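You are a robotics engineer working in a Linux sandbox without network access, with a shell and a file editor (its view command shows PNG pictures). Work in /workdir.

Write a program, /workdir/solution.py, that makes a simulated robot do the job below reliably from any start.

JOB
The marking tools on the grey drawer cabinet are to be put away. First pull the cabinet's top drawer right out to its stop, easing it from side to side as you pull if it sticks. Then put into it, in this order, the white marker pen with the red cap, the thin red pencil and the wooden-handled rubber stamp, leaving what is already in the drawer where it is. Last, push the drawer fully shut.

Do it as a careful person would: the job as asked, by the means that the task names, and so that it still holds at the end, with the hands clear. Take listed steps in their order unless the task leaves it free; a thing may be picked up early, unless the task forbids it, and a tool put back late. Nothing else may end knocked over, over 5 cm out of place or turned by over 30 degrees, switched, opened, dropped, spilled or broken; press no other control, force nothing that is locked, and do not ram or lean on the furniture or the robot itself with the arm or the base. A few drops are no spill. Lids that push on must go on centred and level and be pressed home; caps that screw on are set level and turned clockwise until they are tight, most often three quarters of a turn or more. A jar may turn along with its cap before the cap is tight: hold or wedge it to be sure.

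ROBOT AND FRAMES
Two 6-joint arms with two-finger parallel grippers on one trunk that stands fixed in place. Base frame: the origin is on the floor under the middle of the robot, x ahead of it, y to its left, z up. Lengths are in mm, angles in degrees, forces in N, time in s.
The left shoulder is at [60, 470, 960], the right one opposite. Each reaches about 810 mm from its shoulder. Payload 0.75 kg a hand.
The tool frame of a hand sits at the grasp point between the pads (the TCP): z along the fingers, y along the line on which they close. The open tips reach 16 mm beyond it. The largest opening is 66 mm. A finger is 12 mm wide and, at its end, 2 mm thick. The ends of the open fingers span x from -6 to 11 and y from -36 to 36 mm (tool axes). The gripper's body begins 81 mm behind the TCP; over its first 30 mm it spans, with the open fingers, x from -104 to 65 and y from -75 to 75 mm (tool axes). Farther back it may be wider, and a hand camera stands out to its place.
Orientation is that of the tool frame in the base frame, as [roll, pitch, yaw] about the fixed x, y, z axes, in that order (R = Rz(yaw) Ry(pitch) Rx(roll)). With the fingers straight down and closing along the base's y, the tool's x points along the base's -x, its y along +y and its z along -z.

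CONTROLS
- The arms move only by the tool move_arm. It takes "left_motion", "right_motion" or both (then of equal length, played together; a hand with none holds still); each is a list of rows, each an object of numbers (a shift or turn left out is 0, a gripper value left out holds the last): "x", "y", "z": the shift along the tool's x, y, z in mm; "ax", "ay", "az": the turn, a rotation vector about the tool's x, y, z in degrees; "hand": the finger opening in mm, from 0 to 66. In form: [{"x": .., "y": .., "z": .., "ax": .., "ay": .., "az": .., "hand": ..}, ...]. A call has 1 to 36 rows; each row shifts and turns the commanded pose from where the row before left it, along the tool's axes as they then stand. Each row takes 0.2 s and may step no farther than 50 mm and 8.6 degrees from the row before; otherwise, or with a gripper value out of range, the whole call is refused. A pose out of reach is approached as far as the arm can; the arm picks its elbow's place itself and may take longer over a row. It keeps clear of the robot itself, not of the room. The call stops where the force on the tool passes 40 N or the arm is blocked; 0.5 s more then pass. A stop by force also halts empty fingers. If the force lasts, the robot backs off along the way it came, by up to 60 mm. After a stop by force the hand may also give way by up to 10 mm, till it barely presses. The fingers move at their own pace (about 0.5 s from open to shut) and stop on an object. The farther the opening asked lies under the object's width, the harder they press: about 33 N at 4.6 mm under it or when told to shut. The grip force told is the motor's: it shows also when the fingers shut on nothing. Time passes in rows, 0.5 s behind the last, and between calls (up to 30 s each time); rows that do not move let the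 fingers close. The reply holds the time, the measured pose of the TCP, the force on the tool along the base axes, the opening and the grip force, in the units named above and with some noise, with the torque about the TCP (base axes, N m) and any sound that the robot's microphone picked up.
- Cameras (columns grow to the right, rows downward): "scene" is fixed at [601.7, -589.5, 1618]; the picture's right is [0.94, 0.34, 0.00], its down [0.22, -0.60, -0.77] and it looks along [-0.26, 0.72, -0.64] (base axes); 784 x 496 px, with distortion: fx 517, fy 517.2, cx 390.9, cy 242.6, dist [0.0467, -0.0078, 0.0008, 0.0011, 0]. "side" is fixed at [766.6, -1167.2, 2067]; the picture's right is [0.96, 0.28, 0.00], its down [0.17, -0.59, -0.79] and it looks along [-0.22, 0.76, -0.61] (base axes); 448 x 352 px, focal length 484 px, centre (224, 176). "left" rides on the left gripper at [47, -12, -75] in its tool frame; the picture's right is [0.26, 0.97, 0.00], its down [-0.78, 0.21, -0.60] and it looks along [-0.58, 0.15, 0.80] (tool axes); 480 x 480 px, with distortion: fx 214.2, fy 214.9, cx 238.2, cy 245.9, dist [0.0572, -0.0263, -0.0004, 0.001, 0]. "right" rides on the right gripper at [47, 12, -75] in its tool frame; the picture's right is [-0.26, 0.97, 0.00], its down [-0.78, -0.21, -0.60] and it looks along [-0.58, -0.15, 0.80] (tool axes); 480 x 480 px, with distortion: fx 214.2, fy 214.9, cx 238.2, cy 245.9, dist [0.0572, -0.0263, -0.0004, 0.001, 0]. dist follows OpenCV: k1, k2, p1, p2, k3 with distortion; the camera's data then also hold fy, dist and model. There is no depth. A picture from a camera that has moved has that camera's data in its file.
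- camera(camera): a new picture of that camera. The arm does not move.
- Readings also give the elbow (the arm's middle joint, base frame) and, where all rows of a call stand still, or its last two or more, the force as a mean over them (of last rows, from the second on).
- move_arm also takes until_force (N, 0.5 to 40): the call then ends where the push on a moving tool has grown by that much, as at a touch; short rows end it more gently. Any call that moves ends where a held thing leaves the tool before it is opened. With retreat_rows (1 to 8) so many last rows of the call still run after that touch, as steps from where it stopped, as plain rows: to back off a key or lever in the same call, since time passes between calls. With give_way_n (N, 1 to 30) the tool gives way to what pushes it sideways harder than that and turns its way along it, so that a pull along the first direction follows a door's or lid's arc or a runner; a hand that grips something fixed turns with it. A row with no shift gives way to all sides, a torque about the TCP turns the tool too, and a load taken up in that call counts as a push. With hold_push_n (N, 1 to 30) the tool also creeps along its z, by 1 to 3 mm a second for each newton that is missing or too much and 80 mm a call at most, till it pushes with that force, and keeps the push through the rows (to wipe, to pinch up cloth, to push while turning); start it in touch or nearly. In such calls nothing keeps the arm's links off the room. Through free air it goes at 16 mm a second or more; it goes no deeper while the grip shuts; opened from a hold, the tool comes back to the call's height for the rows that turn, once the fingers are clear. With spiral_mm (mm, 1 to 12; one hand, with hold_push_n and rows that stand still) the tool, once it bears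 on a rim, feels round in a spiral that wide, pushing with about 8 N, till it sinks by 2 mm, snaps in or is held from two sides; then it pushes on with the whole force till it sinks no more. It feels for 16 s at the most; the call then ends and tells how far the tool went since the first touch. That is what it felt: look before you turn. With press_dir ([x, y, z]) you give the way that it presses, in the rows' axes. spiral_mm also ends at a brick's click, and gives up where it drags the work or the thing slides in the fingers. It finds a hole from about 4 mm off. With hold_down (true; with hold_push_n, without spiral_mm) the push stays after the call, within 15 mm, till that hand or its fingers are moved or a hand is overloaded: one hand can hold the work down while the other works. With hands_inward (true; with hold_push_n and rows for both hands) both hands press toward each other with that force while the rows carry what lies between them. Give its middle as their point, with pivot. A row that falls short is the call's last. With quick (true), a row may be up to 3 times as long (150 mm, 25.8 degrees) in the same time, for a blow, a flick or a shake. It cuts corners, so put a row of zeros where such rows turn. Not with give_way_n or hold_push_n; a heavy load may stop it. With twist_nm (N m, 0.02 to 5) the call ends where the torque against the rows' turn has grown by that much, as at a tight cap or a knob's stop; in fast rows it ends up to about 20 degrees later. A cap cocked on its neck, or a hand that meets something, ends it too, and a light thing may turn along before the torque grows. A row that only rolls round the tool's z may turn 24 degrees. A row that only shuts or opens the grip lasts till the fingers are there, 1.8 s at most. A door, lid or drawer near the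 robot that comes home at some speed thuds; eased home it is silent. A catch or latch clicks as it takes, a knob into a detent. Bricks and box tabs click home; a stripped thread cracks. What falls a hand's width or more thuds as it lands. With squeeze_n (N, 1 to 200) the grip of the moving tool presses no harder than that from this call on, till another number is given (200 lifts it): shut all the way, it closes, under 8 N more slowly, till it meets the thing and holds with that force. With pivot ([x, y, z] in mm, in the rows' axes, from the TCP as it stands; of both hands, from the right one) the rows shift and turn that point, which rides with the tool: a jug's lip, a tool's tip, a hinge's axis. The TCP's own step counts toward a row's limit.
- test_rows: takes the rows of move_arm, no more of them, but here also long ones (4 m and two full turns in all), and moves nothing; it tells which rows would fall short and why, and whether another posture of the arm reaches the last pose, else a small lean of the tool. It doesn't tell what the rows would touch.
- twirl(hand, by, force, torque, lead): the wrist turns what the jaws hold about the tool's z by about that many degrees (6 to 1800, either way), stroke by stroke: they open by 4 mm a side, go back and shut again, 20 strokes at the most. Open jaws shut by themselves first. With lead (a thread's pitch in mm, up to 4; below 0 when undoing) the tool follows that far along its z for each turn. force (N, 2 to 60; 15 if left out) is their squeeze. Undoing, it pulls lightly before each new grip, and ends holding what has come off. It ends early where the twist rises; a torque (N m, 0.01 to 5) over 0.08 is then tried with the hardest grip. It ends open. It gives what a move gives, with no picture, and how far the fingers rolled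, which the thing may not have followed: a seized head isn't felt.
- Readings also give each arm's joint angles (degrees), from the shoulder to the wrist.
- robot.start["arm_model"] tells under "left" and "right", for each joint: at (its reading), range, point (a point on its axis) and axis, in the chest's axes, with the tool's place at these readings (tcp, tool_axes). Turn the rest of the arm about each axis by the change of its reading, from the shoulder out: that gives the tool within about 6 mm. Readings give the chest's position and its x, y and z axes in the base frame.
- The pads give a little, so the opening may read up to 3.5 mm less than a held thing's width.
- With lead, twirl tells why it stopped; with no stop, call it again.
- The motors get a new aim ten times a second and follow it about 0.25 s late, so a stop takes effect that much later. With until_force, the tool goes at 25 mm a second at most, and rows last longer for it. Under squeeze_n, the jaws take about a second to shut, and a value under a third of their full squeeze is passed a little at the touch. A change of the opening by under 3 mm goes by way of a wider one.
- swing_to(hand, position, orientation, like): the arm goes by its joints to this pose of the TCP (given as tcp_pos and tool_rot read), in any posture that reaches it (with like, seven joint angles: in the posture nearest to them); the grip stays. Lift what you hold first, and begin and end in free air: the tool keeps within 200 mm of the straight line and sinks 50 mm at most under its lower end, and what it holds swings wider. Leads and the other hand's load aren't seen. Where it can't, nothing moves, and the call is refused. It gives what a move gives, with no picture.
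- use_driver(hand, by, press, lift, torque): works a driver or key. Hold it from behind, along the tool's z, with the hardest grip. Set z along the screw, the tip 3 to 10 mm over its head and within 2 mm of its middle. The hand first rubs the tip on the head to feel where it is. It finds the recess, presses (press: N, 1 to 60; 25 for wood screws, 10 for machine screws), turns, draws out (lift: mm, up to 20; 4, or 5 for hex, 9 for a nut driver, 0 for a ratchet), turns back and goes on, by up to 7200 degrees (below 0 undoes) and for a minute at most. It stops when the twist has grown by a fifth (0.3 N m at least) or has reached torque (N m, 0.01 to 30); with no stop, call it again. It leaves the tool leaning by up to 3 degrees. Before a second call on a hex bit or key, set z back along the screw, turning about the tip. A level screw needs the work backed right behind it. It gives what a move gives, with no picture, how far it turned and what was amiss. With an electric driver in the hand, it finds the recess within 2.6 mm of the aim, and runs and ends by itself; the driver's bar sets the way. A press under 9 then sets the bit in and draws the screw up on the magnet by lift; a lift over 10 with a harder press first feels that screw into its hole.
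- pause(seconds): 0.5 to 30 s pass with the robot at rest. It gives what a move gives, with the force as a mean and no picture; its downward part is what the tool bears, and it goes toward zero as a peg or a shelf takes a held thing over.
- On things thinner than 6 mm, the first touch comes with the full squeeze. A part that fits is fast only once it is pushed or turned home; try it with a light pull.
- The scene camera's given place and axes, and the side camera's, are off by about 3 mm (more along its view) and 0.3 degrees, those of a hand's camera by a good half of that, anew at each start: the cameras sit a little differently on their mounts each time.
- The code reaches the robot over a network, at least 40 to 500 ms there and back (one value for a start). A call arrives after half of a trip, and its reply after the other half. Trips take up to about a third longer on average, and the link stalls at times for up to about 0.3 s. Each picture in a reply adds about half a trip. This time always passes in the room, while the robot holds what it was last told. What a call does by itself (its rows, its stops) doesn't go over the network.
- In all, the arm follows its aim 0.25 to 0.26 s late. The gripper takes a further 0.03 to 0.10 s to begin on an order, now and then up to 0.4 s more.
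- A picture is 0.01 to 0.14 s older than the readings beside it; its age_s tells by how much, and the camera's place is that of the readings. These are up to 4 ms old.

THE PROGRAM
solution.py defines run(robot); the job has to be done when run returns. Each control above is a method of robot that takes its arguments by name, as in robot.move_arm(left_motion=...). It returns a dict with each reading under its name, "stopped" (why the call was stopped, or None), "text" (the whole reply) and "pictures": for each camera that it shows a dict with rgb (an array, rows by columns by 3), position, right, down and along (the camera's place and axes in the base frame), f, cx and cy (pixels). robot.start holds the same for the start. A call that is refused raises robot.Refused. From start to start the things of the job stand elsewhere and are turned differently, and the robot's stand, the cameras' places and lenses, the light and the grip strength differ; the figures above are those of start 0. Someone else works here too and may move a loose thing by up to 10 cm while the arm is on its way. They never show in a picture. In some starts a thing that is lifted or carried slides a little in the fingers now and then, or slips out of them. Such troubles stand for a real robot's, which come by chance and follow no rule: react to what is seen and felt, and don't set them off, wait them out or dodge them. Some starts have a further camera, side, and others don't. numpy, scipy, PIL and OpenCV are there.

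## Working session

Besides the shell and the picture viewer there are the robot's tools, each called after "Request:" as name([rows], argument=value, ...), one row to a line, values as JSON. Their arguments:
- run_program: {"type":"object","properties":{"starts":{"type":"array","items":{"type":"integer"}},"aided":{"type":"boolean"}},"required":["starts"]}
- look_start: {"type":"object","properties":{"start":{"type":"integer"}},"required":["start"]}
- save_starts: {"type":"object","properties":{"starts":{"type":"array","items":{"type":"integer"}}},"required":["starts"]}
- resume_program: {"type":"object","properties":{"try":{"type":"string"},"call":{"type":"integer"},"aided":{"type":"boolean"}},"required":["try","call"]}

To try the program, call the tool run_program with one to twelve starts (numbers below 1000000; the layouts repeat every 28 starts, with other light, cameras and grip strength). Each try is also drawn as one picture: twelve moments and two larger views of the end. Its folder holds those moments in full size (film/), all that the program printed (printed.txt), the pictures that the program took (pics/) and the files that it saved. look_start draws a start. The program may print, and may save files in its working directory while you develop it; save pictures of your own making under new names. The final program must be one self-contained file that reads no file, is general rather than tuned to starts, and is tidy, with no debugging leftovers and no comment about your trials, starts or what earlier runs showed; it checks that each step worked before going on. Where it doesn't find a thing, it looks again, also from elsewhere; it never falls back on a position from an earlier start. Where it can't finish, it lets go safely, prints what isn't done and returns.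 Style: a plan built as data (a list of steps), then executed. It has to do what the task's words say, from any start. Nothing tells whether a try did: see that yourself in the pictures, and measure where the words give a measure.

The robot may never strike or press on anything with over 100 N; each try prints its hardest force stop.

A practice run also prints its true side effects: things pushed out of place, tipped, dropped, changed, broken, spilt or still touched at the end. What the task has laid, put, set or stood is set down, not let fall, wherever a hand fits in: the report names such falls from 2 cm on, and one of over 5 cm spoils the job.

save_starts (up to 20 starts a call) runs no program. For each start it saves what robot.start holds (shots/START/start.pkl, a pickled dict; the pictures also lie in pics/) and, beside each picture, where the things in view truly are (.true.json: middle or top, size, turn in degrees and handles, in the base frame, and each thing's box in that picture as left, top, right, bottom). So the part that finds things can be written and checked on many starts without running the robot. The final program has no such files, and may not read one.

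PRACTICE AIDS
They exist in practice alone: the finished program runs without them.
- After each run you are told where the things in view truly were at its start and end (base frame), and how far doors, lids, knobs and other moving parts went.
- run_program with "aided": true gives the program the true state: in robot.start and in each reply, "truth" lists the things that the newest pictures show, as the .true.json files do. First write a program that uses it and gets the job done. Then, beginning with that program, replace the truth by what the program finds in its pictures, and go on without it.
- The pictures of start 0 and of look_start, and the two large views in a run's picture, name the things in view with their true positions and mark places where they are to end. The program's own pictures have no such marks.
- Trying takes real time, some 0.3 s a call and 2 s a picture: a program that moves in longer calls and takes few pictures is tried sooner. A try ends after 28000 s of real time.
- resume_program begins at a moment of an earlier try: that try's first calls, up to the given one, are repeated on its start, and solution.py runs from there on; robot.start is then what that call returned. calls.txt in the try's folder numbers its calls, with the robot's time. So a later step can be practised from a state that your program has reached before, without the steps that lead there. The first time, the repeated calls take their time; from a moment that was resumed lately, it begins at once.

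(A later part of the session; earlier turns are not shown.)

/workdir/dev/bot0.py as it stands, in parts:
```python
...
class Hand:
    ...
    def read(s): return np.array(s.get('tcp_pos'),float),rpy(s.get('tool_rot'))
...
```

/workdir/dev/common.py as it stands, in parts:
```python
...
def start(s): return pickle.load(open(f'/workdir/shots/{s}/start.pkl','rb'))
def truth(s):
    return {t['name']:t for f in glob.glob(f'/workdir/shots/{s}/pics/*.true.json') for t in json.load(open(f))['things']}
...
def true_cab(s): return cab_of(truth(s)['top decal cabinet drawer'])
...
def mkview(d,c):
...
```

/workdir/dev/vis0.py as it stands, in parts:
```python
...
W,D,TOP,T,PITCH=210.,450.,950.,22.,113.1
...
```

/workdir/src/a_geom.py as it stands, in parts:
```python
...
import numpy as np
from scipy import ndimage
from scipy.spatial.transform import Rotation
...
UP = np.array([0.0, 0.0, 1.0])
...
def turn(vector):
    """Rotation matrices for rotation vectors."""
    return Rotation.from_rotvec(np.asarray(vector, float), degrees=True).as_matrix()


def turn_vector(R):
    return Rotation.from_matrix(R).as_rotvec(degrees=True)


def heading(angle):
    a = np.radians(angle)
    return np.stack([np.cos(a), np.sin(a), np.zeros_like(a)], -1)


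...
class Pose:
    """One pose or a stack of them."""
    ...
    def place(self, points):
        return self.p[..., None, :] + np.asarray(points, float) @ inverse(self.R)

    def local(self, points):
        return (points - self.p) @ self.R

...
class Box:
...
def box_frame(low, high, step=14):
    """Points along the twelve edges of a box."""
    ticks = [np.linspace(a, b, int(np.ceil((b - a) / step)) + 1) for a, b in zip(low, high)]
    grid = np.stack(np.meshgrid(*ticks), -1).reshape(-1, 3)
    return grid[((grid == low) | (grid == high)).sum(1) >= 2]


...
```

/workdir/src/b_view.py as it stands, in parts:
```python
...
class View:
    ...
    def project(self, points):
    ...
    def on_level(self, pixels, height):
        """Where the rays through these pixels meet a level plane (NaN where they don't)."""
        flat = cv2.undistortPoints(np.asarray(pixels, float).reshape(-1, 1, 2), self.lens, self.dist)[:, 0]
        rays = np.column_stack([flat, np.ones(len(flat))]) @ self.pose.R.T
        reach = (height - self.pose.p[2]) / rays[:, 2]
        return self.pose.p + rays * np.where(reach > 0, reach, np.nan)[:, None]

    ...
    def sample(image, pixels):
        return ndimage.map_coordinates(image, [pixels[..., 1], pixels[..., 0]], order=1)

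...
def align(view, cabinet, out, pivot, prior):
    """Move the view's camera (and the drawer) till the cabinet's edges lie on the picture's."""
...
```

View /workdir/dev/a.png

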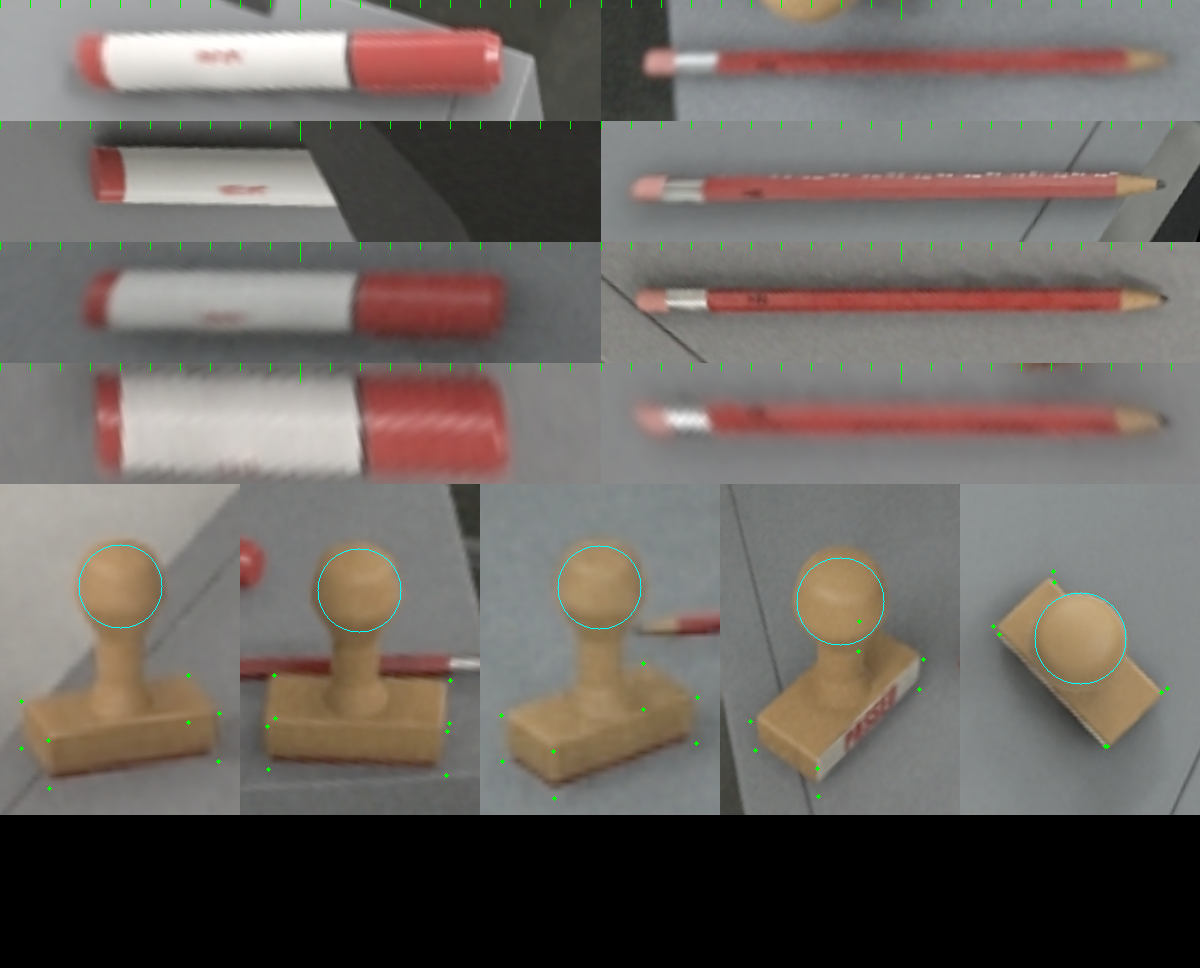

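```bash
cd /workdir; sed -i 's/^from scipy import ndimage$/from scipy import ndimage, optimize/' src/a_geom.py; cat > src/c_things.py <<'E'

# ---------------------------------------------------------------- finding the tools

RED, WHITE, WOOD = range(3)


def rod(start, end, radius):
    """A cylinder along x."""
    ring = radius * heading(np.arange(0, 360, 22.5))[:, [2, 0, 1]]
    return np.vstack([ring + [start, 0, 0], ring + [end, 0, 0]])


def ball(x, radius):
    return np.vstack([rod(x - radius * np.sin(a), x + radius * np.sin(a), radius * np.cos(a))
                      for a in np.radians([0, 22, 44, 66, 88])])


def block(low, high):
    return np.array(list(product(*zip(low, high))), float)


@dataclass(eq=False)
class Shape:
    """A tool at rest. Its origin is where it is gripped; one that lies has its length along x."""
    parts: list             # convex parts as (points, colour); the first is the one to look for
    low: tuple              # corners of its bounding box
    high: tuple
    width: float            # between the fingers
    shifts: tuple = (0,)    # how far from the origin it may be gripped
    upright: bool = False

    @property
    def height(self):
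        return -self.low[2]

    def box(self, pose, margin=0):
        return Box(np.subtract(self.low, margin), np.add(self.high, margin), pose)

    def outline(self):
        return box_frame(self.low, self.high, 12)


def stamp_parts(R, origin):
    parts = [ball(62, 14.6), block((5, -29, -14), (22, 29, 14)), rod(24, 49, 7.5)]
    return [((part - [origin, 0, 0]) @ R.T, WOOD) for part in parts]


SHAPES = {
    "marker": [Shape([(rod(20, 67, 9), RED), (rod(-59, 18, 8.5), WHITE), (rod(-67, -60, 8), RED)],
                     (-68, -9, -9), (68, 9, 9), 17.5, (0, -14, 14, -28, 28))],
    "pencil": [Shape([(rod(-65, 73, 3.8), RED), (rod(74, 81, 2.5), WOOD), (rod(-77, -66, 3.5), WHITE)],
                     (-86, -4, -4), (86, 4, 4), 7.5, (0, -15, 15, -30, 30, -45, 45))],
    "stamp": [Shape(stamp_parts(turn([0, 0, 90]) @ turn([0, -90, 0]), 62),
                    (-30, -15, -62), (30, 15, 15), 29, upright=True),
              Shape(stamp_parts(np.eye(3), 35), (-35, -30, -15), (42, 30, 15), 15)],
}


@dataclass
class Sighting:
    shape: Shape
    pose: Pose
    quality: float          # how well the seen part matches, 1 at best
    seen: float             # share of it that is in view

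    @property
    def merit(self):
        return self.quality * np.sqrt(self.seen)

    def box(self, margin=0):
        return self.shape.box(self.pose, margin)


def colour_features(rgb):
    """Red over green, green over blue, and brightness, all as logarithms."""
    log = np.log(cv2.GaussianBlur(rgb.astype(np.float32), (0, 0), 0.6) + 8)
    return np.dstack([log[..., 0] - log[..., 1], log[..., 1] - log[..., 2], log.mean(2)])


def colour_evidence(view, grey):
    """Red, white and wood, each from -1 to 1 and 0 where unseen, given how the cabinet's grey shows."""
    a, b, light = np.moveaxis(colour_features(view.rgb) - grey, 2, 0)
    red = (a - 0.8 * np.maximum(b, 0) - 0.27) / 0.12
    white = np.minimum((light - 0.25) / 0.1, (0.2 - np.hypot(a, b)) / 0.06)
    wood = np.minimum.reduce([(b - 0.19) / 0.08, (a - 0.4 * b) / 0.04, -red, (light + 1.2) / 0.2])
    return (np.tanh([red, white, wood]) * view.seen).astype(np.float32)


def overlap(view, evidence, shape, pose, grow=1.0):
    """Evidence summed over the tool's silhouette, the area of it that is seen, and its whole area."""
    hulls = [cv2.convexHull(np.clip(view.project(pose.place(points)), -700, 1400).astype(np.float32))[:, 0]
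             for points, _ in shape.parts]
    corners = np.vstack(hulls)
    low = np.floor(corners.min(0) - 2).astype(int)
    size = np.ceil(corners.max(0) + 3).astype(int) - low
    fine = 3 if size.max() < 150 else 1
    window = (low + (size - 1) / 2).tolist()
    inside = cv2.getRectSubPix(np.pad(view.seen, 1), size.tolist(), [c + 1 for c in window])
    total = seen = area = 0.0
    for colour in {colour for _, colour in shape.parts}:
        mask = np.zeros(size[::-1] * fine, np.uint8)
        for hull, (_, own) in zip(hulls, shape.parts):
            if own == colour:
                cv2.fillConvexPoly(mask, np.rint(((hull - low + 0.5) * fine - 0.5) * 16).astype(np.int32),
                                   255, cv2.LINE_AA, 4)
        mask = cv2.resize(mask, size.tolist(), interpolation=cv2.INTER_AREA) / (255 if colour != WHITE else 510)
        total += (mask * inside * cv2.getRectSubPix(evidence[colour], size.tolist(), window)).sum()
        seen += (mask * inside).sum()
        area += mask.sum()
    return total, seen, max(area, 1.0)


def fit_shape(view, evidence, shape, move, steps):
    """Best pose among move(parameters), searched from zero with first steps of these sizes."""
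    area = overlap(view, evidence, shape, move(np.zeros(len(steps))))[2]

    def loss(x):
        return -overlap(view, evidence, shape, move(x * steps))[0] / area + 2e-4 * x @ x

    simplex = np.vstack([np.zeros(len(steps)), np.eye(len(steps))])
    best = optimize.minimize(loss, simplex[0], method="Nelder-Mead",
                             options=dict(initial_simplex=simplex, xatol=0.04, fatol=1e-3, maxfev=70 * len(steps))).x
    pose = move(best * steps)
    total, seen, area = overlap(view, evidence, shape, pose)
    return Sighting(shape, pose, total / max(seen, 1.0), seen / area)


def probes(shape):
    """A few points inside the tool, with their colours and weights."""
    rows = []
    for points, colour in shape.parts:
        middle = points.mean(0)
        axis = np.argmax(np.ptp(points, axis=0))
        length = np.ptp(points[:, axis])
        for t in np.linspace(-0.42, 0.42, int(length // 12) + 2):
            rows.append([*(middle + np.eye(3)[axis] * t * length), colour, 0.5 if colour == WHITE else 1])
    rows = np.array(rows)
    return rows[:, :3], rows[:, 3].astype(int), rows[:, 4]


def find_shape(view, evidence, shape, level, allowed):
    """The best sighting of a tool that rests on this level, with its origin where allowed."""
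    points, colours, weights = probes(shape)
    anchor, colour = shape.parts[0][0].mean(0), shape.parts[0][1]
    height = level + shape.height
    pixels = np.argwhere(evidence[colour] > 0.3)[:, ::-1]
    if len(pixels) < 8:
        return None
    places = view.on_level(pixels, height + anchor[2])
    places = places[~np.isnan(places[:, 0])]
    places = places[allowed(places, 60)]
    places = places[np.unique(np.rint(places / 3), axis=0, return_index=True)[1]]
    if len(places) < 3:
        return None
    places = places[::len(places) // 700 + 1]
    R = turn(np.outer(np.arange(0, 360, 3.0), UP))
    tries = Pose(places[:, None] - R @ anchor, np.broadcast_to(R, (len(places), *R.shape)))
    score = np.zeros(tries.p.shape[:2])
    soft = [cv2.GaussianBlur(e, (0, 0), 0.8) for e in evidence]
    for point, own, weight in zip(points, colours, weights):
        score += weight * view.sample(soft[own], view.project(tries.p + R @ point))
    score[~allowed(tries.p, 0)] = -np.inf
    found = []
    for _ in range(2):
        best = np.unravel_index(np.argmax(score), score.shape)
        if score[best] < 0.15 * weights.sum():
            break
        first = tries[best]
        score[(np.linalg.norm(tries.p - first.p, axis=-1) < 15) & (R[:, :, 0] @ first.R[:, 0] > 0.8)] = -np.inf

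        def move(x):
            return Pose(first.p + first.R @ [x[0], x[1], 0], turn(UP * x[2]) @ first.R)

        found.append(fit_shape(view, evidence, shape, move, np.array([4, 3, 14] if shape.upright else [4, 1.5, 2])))
    return max(found, key=lambda sighting: sighting.merit, default=None)

E
python3 - <<'E'
s=open('/workdir/src/c_things.py').read().replace("def overlap(view, evidence, shape, pose, grow=1.0):","def overlap(view, evidence, shape, pose):")
open('/workdir/src/c_things.py','w').write(s)
E
cat >> dev/common.py <<'E'
TN={'marker':'marker pen','pencil':'pencil','stamp':'rubber stamp'}
def topgrey(v,C):
    P=C.place([(x,y,950) for x in range(-190,191,20) for y in range(15,440,20)]); uv=v.project(P); uv=uv[v.sample(v.seen,uv)>0]
    f=colour_features(v.rgb); return np.array([np.median(v.sample(f[...,k],uv)) for k in range(3)])
E
cat > dev/t7.py <<'E'
exec(open('/workdir/dev/common.py').read())
c=sys.argv[1]
for s in map(int,sys.argv[2:]):
    d=start(s); C=true_cab(s); t=time.time(); v=mkview(d,c); T=truth(s)
    f=align(v,C,0,v.pivot if c=='left' else v.pose.p,(5,5,5,2.8,2.8,2.8,1) if c=='left' else (3,3,3,.3,.3,.3,1))
    ev=colour_evidence(v,topgrey(v,C)); o=f'{s:2d}'
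    def allowed(P,m):
        L=C.local(P); return (abs(L[...,0])<215+m)&(abs(L[...,1]-225)<230+m)
    for n in SHAPES:
        for sh in SHAPES[n]:
            r=find_shape(v,ev,sh,950,allowed); tt=T[TN[n]]
            if r is None: o+=f' | {n[:3]} none'; continue
            e=(r.pose.p-tt['centre'])@turn(UP*tt['yaw']); da=(turn_vector(r.pose.R)[2]-tt['yaw']+90)%180-90
            o+=f' | {n[:3]} {e[0]:.0f},{e[1]:.0f},{da:.0f} q{r.quality:.2f} s{r.seen:.1f}' if sh is SHAPES[n][0] else f' ly{r.quality:.2f}'
    print(o,f'{time.time()-t:.0f}s')
E
(OMP_NUM_THREADS=1 python3 dev/t7.py scene $(seq 0 27) > dev/o1.txt 2>&1 & OMP_NUM_THREADS=1 python3 dev/t7.py left $(seq 0 27) > dev/o2.txt 2>&1;  wait); cat dev/o1.txt dev/o2.txt
```

```text
 0 | mar 0,2,0 q0.61 s1.0 | pen 2,1,0 q0.58 s1.0 | sta 1,6,29 q0.46 s1.0 ly0.28 1s
 1 | mar -3,1,-0 q0.68 s1.0 | pen none | sta 1,-2,1 q0.90 s0.6 ly0.89 1s
 2 | mar -3,3,-0 q0.65 s1.0 | pen 3,-2,1 q0.50 s1.0 | sta 2,1,-1 q0.90 s1.0 ly0.74 1s
 3 | mar 0,-0,-0 q0.83 s1.0 | pen 18,2,1 q0.47 s1.0 | sta 1,2,0 q0.84 s1.0 ly0.37 1s
 4 | mar 1,0,-0 q0.45 s1.0 | pen -0,-2,1 q0.64 s1.0 | sta 1,0,1 q0.86 s1.0 ly0.11 1s
 5 | mar -2,1,-0 q0.47 s1.0 | pen 7,1,-0 q0.70 s1.0 | sta -0,1,2 q0.84 s1.0 ly0.67 1s
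 6 | mar -3,1,0 q0.36 s1.0 | pen -5,-0,1 q0.39 s1.0 | sta 1,-0,3 q0.82 s1.0 ly0.09 1s
 7 | mar -2,2,1 q0.54 s1.0 | pen 2,2,-0 q0.65 s1.0 | sta 1,5,26 q0.47 s1.0 ly0.32 1s
 8 | mar -1,-0,0 q0.68 s1.0 | pen 2,2,0 q0.56 s1.0 | sta 1,-0,5 q0.84 s1.0 ly0.26 1s
 9 | mar 1,1,-0 q0.54 s1.0 | pen 3,-0,-0 q0.56 s1.0 | sta -0,4,-13 q0.63 s1.0 ly0.44 1s
10 | mar 0,1,0 q0.64 s1.0 | pen 2,1,0 q0.71 s0.5 | sta -1,5,-24 q0.50 s1.0 ly0.47 1s
11 | mar -2,2,0 q0.61 s1.0 | pen 6,-0,0 q0.44 s1.0 | sta 0,1,1 q0.83 s1.0 ly0.66 1s
12 | mar -2,1,0 q0.52 s1.0 | pen -0,-1,1 q0.66 s1.0 | sta -0,1,-3 q0.85 s1.0 ly0.39 1s
13 | mar -2,1,0 q0.58 s1.0 | pen -3,1,0 q0.64 s1.0 | sta -1,4,-16 q0.62 s1.0 ly0.52 1s
14 | mar 0,0,-0 q0.68 s1.0 | pen -1,-0,0 q0.36 s1.0 | sta -1,6,-32 q0.40 s1.0 ly0.29 1s
15 | mar -2,1,1 q0.62 s1.0 | pen 4,-1,0 q0.63 s1.0 | sta -1,1,-7 q0.66 s1.0 ly0.13 1s
16 | mar 2,3,-0 q0.65 s1.0 | pen 20,-1,1 q0.26 s1.0 | sta -0,5,9 q0.32 s1.0 ly0.27 1s
17 | mar 1,-0,0 q0.42 s1.0 | pen 3,-2,0 q0.41 s1.0 | sta 0,0,7 q0.81 s1.0 ly0.48 1s
18 | mar 1,1,-1 q0.60 s1.0 | pen -1,1,-0 q0.81 s1.0 | sta -0,0,2 q0.86 s1.0 ly0.32 1s
19 | mar 1,3,-1 q0.83 s1.0 | pen 1,1,-1 q0.69 s1.0 | sta 1,1,3 q0.86 s1.0 ly0.65 1s
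20 | mar -1,2,-0 q0.75 s1.0 | pen -4,-0,0 q0.49 s1.0 | sta 0,3,-2 q0.81 s1.0 ly0.21 1s
21 | mar -2,-1,-0 q0.49 s1.0 | pen -0,-1,1 q0.47 s1.0 | sta 2,4,21 q0.57 s1.0 ly0.24 1s
22 | mar -1,3,-1 q0.77 s1.0 | pen -0,-1,-0 q0.65 s1.0 | sta 1,1,3 q0.83 s1.0 ly0.51 1s
23 | mar -4,1,0 q0.37 s1.0 | pen -7,0,0 q0.36 s1.0 | sta 1,1,5 q0.79 s1.0 ly0.09 1s
24 | mar -3,1,1 q0.43 s1.0 | pen 3,-1,0 q0.65 s1.0 | sta -1,2,-4 q0.85 s1.0 ly0.51 1s
25 | mar 1,1,-0 q0.42 s1.0 | pen -5,-1,-0 q0.57 s1.0 | sta 0,1,-1 q0.87 s1.0 ly0.51 1s
26 | mar 2,2,-0 q0.69 s1.0 | pen -1,-1,0 q0.72 s1.0 | sta -0,-0,1 q0.88 s1.0 ly0.17 1s
27 | mar 1,2,-1 q0.68 s1.0 | pen -4,-0,1 q0.42 s1.0 | sta -0,1,6 q0.74 s1.0 ly0.18 1s
 0 | mar 1,2,-0 q0.44 s1.0 | pen none | sta 2,2,7 q0.78 s1.0 ly0.55 1s
 1 | mar -2,0,-0 q0.78 s1.0 | pen 1,5,-0 q0.84 s0.6 | sta 0,-4,2 q0.93 s1.0 ly0.69 1s
 2 | mar -2,1,-1 q0.72 s1.0 | pen 3,-0,0 q0.85 s1.0 | sta 1,-0,-0 q0.92 s1.0 ly0.27 1s
 3 | mar -1,2,-2 q0.58 s1.0 | pen -264,-167,-55 q0.78 s0.4 | sta 1,1,1 q0.91 s0.9 ly0.51 1s
 4 | mar -0,1,-1 q0.78 s1.0 | pen -2,-0,0 q0.90 s0.8 | sta 0,0,-4 q0.86 s1.0 ly0.69 1s
 5 | mar -3,3,0 q0.64 s1.0 | pen 0,3,-0 q0.80 s0.6 | sta -2,-2,1 q0.88 s1.0 ly0.38 1s
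 6 | mar -1,22,-20 q0.79 s0.3 | pen -7,1,-0 q0.62 s0.7 | sta -2,3,-13 q0.68 s1.0 ly0.64 1s
 7 | mar 4,-1,0 q0.64 s1.0 | pen 1,-3,0 q0.81 s0.8 | sta 306,-90,16 q0.40 s1.0 ly0.27 1s
 8 | mar -1,0,-0 q0.60 s0.9 | pen 13,1,0 q0.61 s1.0 | sta -1,1,3 q0.87 s1.0 ly0.37 1s
 9 | mar 0,36,-0 q0.50 s1.0 | pen none | sta -17,-8,11 q0.62 s1.0 ly0.79 1s
10 | mar 2,1,0 q0.46 s1.0 | pen none | sta 1,3,3 q0.83 s1.0 ly0.42 1s
11 | mar -1,3,-1 q0.70 s1.0 | pen 6,-1,-0 q0.69 s1.0 | sta -2,-0,-3 q0.86 s1.0 ly0.51 1s
12 | mar -223,-252,-70 q-0.42 s0.5 | pen -1,-2,0 q0.68 s1.0 | sta 1,-1,-1 q0.91 s1.0 ly0.53 1s
13 | mar none | pen 1,1,0 q0.89 s1.0 | sta 389,277,16 q0.37 s1.0 ly0.44 1s
14 | mar -2,-0,-1 q0.58 s1.0 | pen -2,-1,-0 q0.81 s1.0 | sta 0,1,-2 q0.91 s0.7 ly0.81 1s
15 | mar -0,1,1 q0.69 s1.0 | pen none | sta -1,2,2 q0.85 s1.0 ly0.66 1s
16 | mar 2,3,-0 q0.38 s1.0 | pen none | sta 291,-62,-15 q0.38 s1.0 | sta none 1s
17 | mar 1,-1,0 q0.64 s1.0 | pen -1,-2,0 q0.78 s0.8 | sta -2,1,-18 q0.60 s1.0 ly0.48 1s
18 | mar 1,-1,0 q0.81 s0.8 | pen 4,2,-0 q0.87 s1.0 | sta -2,5,-14 q0.67 s1.0 ly0.69 1s
19 | mar 0,7,-5 q0.85 s0.2 | pen 4,1,-0 q0.84 s1.0 | sta -327,179,17 q0.50 s0.2 ly0.50 1s
20 | mar -40,257,-35 q-0.30 s0.8 | pen 2,-2,1 q0.72 s0.9 | sta 1,1,1 q0.91 s1.0 ly0.68 1s
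21 | mar 0,1,-1 q0.69 s1.0 | pen -1,2,-0 q0.84 s0.6 | sta -0,-0,-2 q0.87 s1.0 ly0.33 1s
22 | mar 1,2,-1 q0.59 s1.0 | pen 9,-2,-0 q0.72 s0.7 | sta -3,1,-2 q0.90 s1.0 ly0.42 1s
23 | mar -1,1,1 q0.64 s1.0 | pen none | sta 0,0,-2 q0.88 s1.0 ly0.69 1s
24 | mar -1,3,1 q0.82 s1.0 | pen -1,-0,1 q0.57 s0.8 | sta -0,-3,-1 q0.95 s1.0 ly0.48 1s
25 | mar -2,1,0 q0.74 s1.0 | pen none | sta -2,1,-1 q0.93 s1.0 ly0.77 1s
26 | mar 1,1,-0 q0.60 s1.0 | pen -2,0,-0 q0.85 s0.5 | sta -114,-327,60 q0.39 s1.0 ly0.28 1s
27 | mar 2,2,-0 q0.39 s1.0 | pen none | sta 2,-1,-1 q0.91 s1.0 ly0.78 1s
```

```bash
cd /workdir; ls; ls src dev runs; wc -l src/*; cat src/a_geom.py
```

```text
dev
pics
runs
shots
solution.py
src
start0
dev:
a.png
b.png
bot0.py
common.py
e1.py
e2.py
e3.py
geo0.py
geo1.py
kin0.py
lib0.py
m0.png
m12.png
m18.png
m24.png
m6.png
mm.py
o1.txt
o2.txt
o3.txt
rep.sh
summ.py
summ2.py
t1.py
t2.py
t3.py
t4.py
t5.py
t6.py
t7.py
v1.py
v2.py
vis0.py

runs:
003_start3
004_start3
005_start4
006_start3
006_start4

src:
a_geom.py
b_view.py
c_things.py
  220 src/a_geom.py
  297 src/b_view.py
  176 src/c_things.py
  693 total
"""Put the marker, the pencil and the stamp away in the top drawer of the grey cabinet.

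The cabinet's edges are the common reference: the fixed cameras find the cabinet, and each hand
camera measures against those edges how far its hand truly is from the arm's readings.
Lengths are in mm, angles in degrees. Cabinet axes: x to the right along its front, y from its
front to its back, z up from the floor.
"""
from dataclasses import dataclass, replace
from itertools import product

import cv2
import numpy as np
from scipy import ndimage, optimize
from scipy.spatial.transform import Rotation

# ---------------------------------------------------------------- the cabinet and the tools

HALF_WIDTH, DEPTH, TOP, PANEL = 210.0, 450.0, 950.0, 22.0
FRONT_TOP, DRAWER_PITCH, FRONT_THICK = 929.0, 113.1, 18.0
TRAVEL = 365.0
FLOOR, RIM, INSIDE_HALF, INSIDE_DEPTH = 828.0, 900.0, 170.0, 392.0
BOW_HEIGHT, BOW_HALF, BOW_OUT, BOW_RADIUS = 874.0, 56.0, 41.5, 4.5

UP = np.array([0.0, 0.0, 1.0])


class Trouble(Exception):
    """A step could not be done."""


# ---------------------------------------------------------------- geometry

def unit(v):
    v = np.asarray(v, float)
    return v / np.linalg.norm(v, axis=-1, keepdims=True)


def dot(a, b):
    return (a * b).sum(-1)


def turn(vector):
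    """Rotation matrices for rotation vectors."""
    return Rotation.from_rotvec(np.asarray(vector, float), degrees=True).as_matrix()


def turn_vector(R):
    return Rotation.from_matrix(R).as_rotvec(degrees=True)


def heading(angle):
    a = np.radians(angle)
    return np.stack([np.cos(a), np.sin(a), np.zeros_like(a)], -1)


def tool_axes(z, y):
    """Tool orientations with the fingers along z, closing as nearly as may be along y."""
    z = unit(z)
    y = unit(y - dot(y, z)[..., None] * z)
    return np.stack([np.cross(y, z), y, z], -1)


def inverse(R):
    return np.swapaxes(R, -1, -2)


@dataclass
class Pose:
    """One pose or a stack of them."""
    p: np.ndarray
    R: np.ndarray

    def __getitem__(self, index):
        return Pose(self.p[index], self.R[index])

    def __matmul__(self, other):
        return Pose(self.p + (self.R @ other.p[..., None])[..., 0], self.R @ other.R)

    def inverse(self):
        return Pose(-(inverse(self.R) @ self.p[..., None])[..., 0], inverse(self.R))

    def place(self, points):
        return self.p[..., None, :] + np.asarray(points, float) @ inverse(self.R)

    def local(self, points):
        return (points - self.p) @ self.R

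    def shifted(self, by):
        return Pose(self.p + by, self.R)

    def backed(self, by):
        return Pose(self.p - by * self.R[..., 2], self.R)


BASE = Pose(np.zeros(3), np.eye(3))


class Box:
    def __init__(self, low, high, frame=BASE):
        low, high = np.array(low, float), np.array(high, float)
        self.frame = frame.shifted(frame.R @ (low + high) / 2)
        self.half = (high - low) / 2

    def distance(self, points):
        d = np.abs(self.frame.local(points)) - self.half
        x, y, z = np.moveaxis(d, -1, 0)
        outside = np.maximum(d, 0)
        return np.sqrt(dot(outside, outside)) + np.minimum(np.maximum(np.maximum(x, y), z), 0)

    def hides(self, eye, points):
        eye = self.frame.local(eye)
        ray = self.frame.local(points) - eye
        ray = np.where(np.abs(ray) < 1e-6, 1e-6, ray)
        a, b = (1 - self.half - eye) / ray, (self.half - 1 - eye) / ray
        enter, leave = np.minimum(a, b).max(-1), np.maximum(a, b).min(-1)
        return (enter < leave) & (enter < 1) & (leave > 0)


def clearance(points, boxes):
    """Least distance from each set of points (last but one axis) to the boxes."""
    return np.min([box.distance(points).min(-1) for box in boxes], 0)


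def box_frame(low, high, step=14):
    """Points along the twelve edges of a box."""
    ticks = [np.linspace(a, b, int(np.ceil((b - a) / step)) + 1) for a, b in zip(low, high)]
    grid = np.stack(np.meshgrid(*ticks), -1).reshape(-1, 3)
    return grid[((grid == low) | (grid == high)).sum(1) >= 2]


def bow_point(x):
    """Centre line of the top drawer's handle with the drawer shut."""
    x = np.asarray(x, float)
    y = -BOW_OUT * (1 - np.minimum(np.abs(x) / BOW_HALF, 1) ** 3.2) ** (1 / 2.2)
    return np.stack([x, y, np.full_like(x, BOW_HEIGHT)], -1)


# ---------------------------------------------------------------- the arm and its gripper

JOINT_LOW = np.array([-130.0, 12, 30, -165, 14, -165])
JOINT_HIGH = np.array([130.0, 150, 150, 165, 121, 165])
TIP = 16.0
LINK_RADIUS = 38.0
GRIPPER_BODY = np.vstack([
    box_frame((-20, -75, -104), (25, 75, -76)),
    box_frame((30, -24, -90), (63, 24, -63)),
    box_frame((-106, -28, -138), (-30, 28, -88), 20),
    box_frame((-30, -32, -225), (30, 32, -104), 25)])


def finger_points(opening):
    """Points on both fingers in tool axes; the first half is one finger."""
    points = []
    for side, back in product((-1, 1), (0, 7, 14, 22, 30, 39, 48, 58, 68, 78, 88)):
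        half = 6 + back * 0.33 if back < 75 else 21
        for x, y in product((-half, 0, half), (back * 0.07, min(2 + back * 0.43, 26))):
            points.append((x, side * (opening / 2 + y), TIP - back))
    return np.array(points)


class Linkage:
    """Closed-form kinematics of an arm with its elbow up.

    Its angles: waist, rise of the upper arm, bend of the elbow, roll of the forearm,
    pitch of the wrist and spin of the tool.
    """

    def __init__(self, model, chest):
        shoulder, elbow, wrist = (np.array(model["point"][i], float) for i in (1, 3, 5))
        self.shoulder = chest + shoulder
        self.upper = np.linalg.norm(elbow - shoulder)
        self.fore = np.linalg.norm(wrist - elbow)
        self.hand = np.linalg.norm(np.array(model["tcp"]) - wrist)

    @staticmethod
    def link_axes(waist, rise):
        along = np.stack([np.cos(waist) * np.cos(rise), np.sin(waist) * np.cos(rise), np.sin(rise)], -1)
        across = np.stack([-np.sin(waist), np.cos(waist), np.zeros_like(waist)], -1)
        return along, across, np.cross(across, along)

    def angles(self, pose):
        y, z = pose.R[..., 1], pose.R[..., 2]
        d = pose.p - self.hand * z - self.shoulder
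        span = np.linalg.norm(d, axis=-1)
        waist = np.arctan2(d[..., 1], d[..., 0])
        a, b = self.upper, self.fore
        rise = np.arcsin(d[..., 2] / span) + np.arccos(np.clip((a * a + span ** 2 - b * b) / (2 * a * span), -1, 1))
        bend = np.arccos(np.clip((span ** 2 - a * a - b * b) / (2 * a * b), -1, 1))
        along, across, under = self.link_axes(waist, rise - bend)
        pitch = np.arccos(np.clip(dot(z, along), -1, 1))
        roll = np.arctan2(-dot(z, across), dot(z, under))
        hinge = across * np.cos(roll)[..., None] + under * np.sin(roll)[..., None]
        spin = np.arctan2(dot(np.cross(hinge, y), z), dot(hinge, y))
        return np.degrees(np.stack([waist, rise, bend, roll, pitch, spin], -1))

    def forward(self, angles):
        """The tool's pose, and points along the middle of the links."""
        q = np.moveaxis(np.radians(angles), -1, 0)
        cos, sin = np.cos(q)[..., None], np.sin(q)[..., None]
        elbow = self.shoulder + self.upper * self.link_axes(q[0], q[1])[0]
        along, across, under = self.link_axes(q[0], q[1] - q[2])
        wrist = elbow + self.fore * along
        hinge = across * cos[3] + under * sin[3]
        z = along * cos[4] + np.cross(hinge, along) * sin[4]
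        y = hinge * cos[5] + np.cross(z, hinge) * sin[5]
        t = np.linspace(0, 1, 9)[:, None]
        links = np.concatenate([self.shoulder + (elbow - self.shoulder)[..., None, :] * t[3:],
                                elbow[..., None, :] + (wrist - elbow)[..., None, :] * t], -2)
        return Pose(wrist + self.hand * z, np.stack([np.cross(y, z), y, z], -1)), links

    def slack(self, pose):
        """Degrees left to the nearest joint limit; below zero, the pose is out of reach."""
        q = self.angles(pose)
        return np.minimum(q - JOINT_LOW, JOINT_HIGH - q).min(-1)

    def clearance(self, pose, points, boxes):
        """Least distance from the links and from these points of the tool to the boxes."""
        links = self.forward(self.angles(pose))[1]
        return np.minimum(clearance(pose.place(points), boxes), clearance(links, boxes) - LINK_RADIUS)
```

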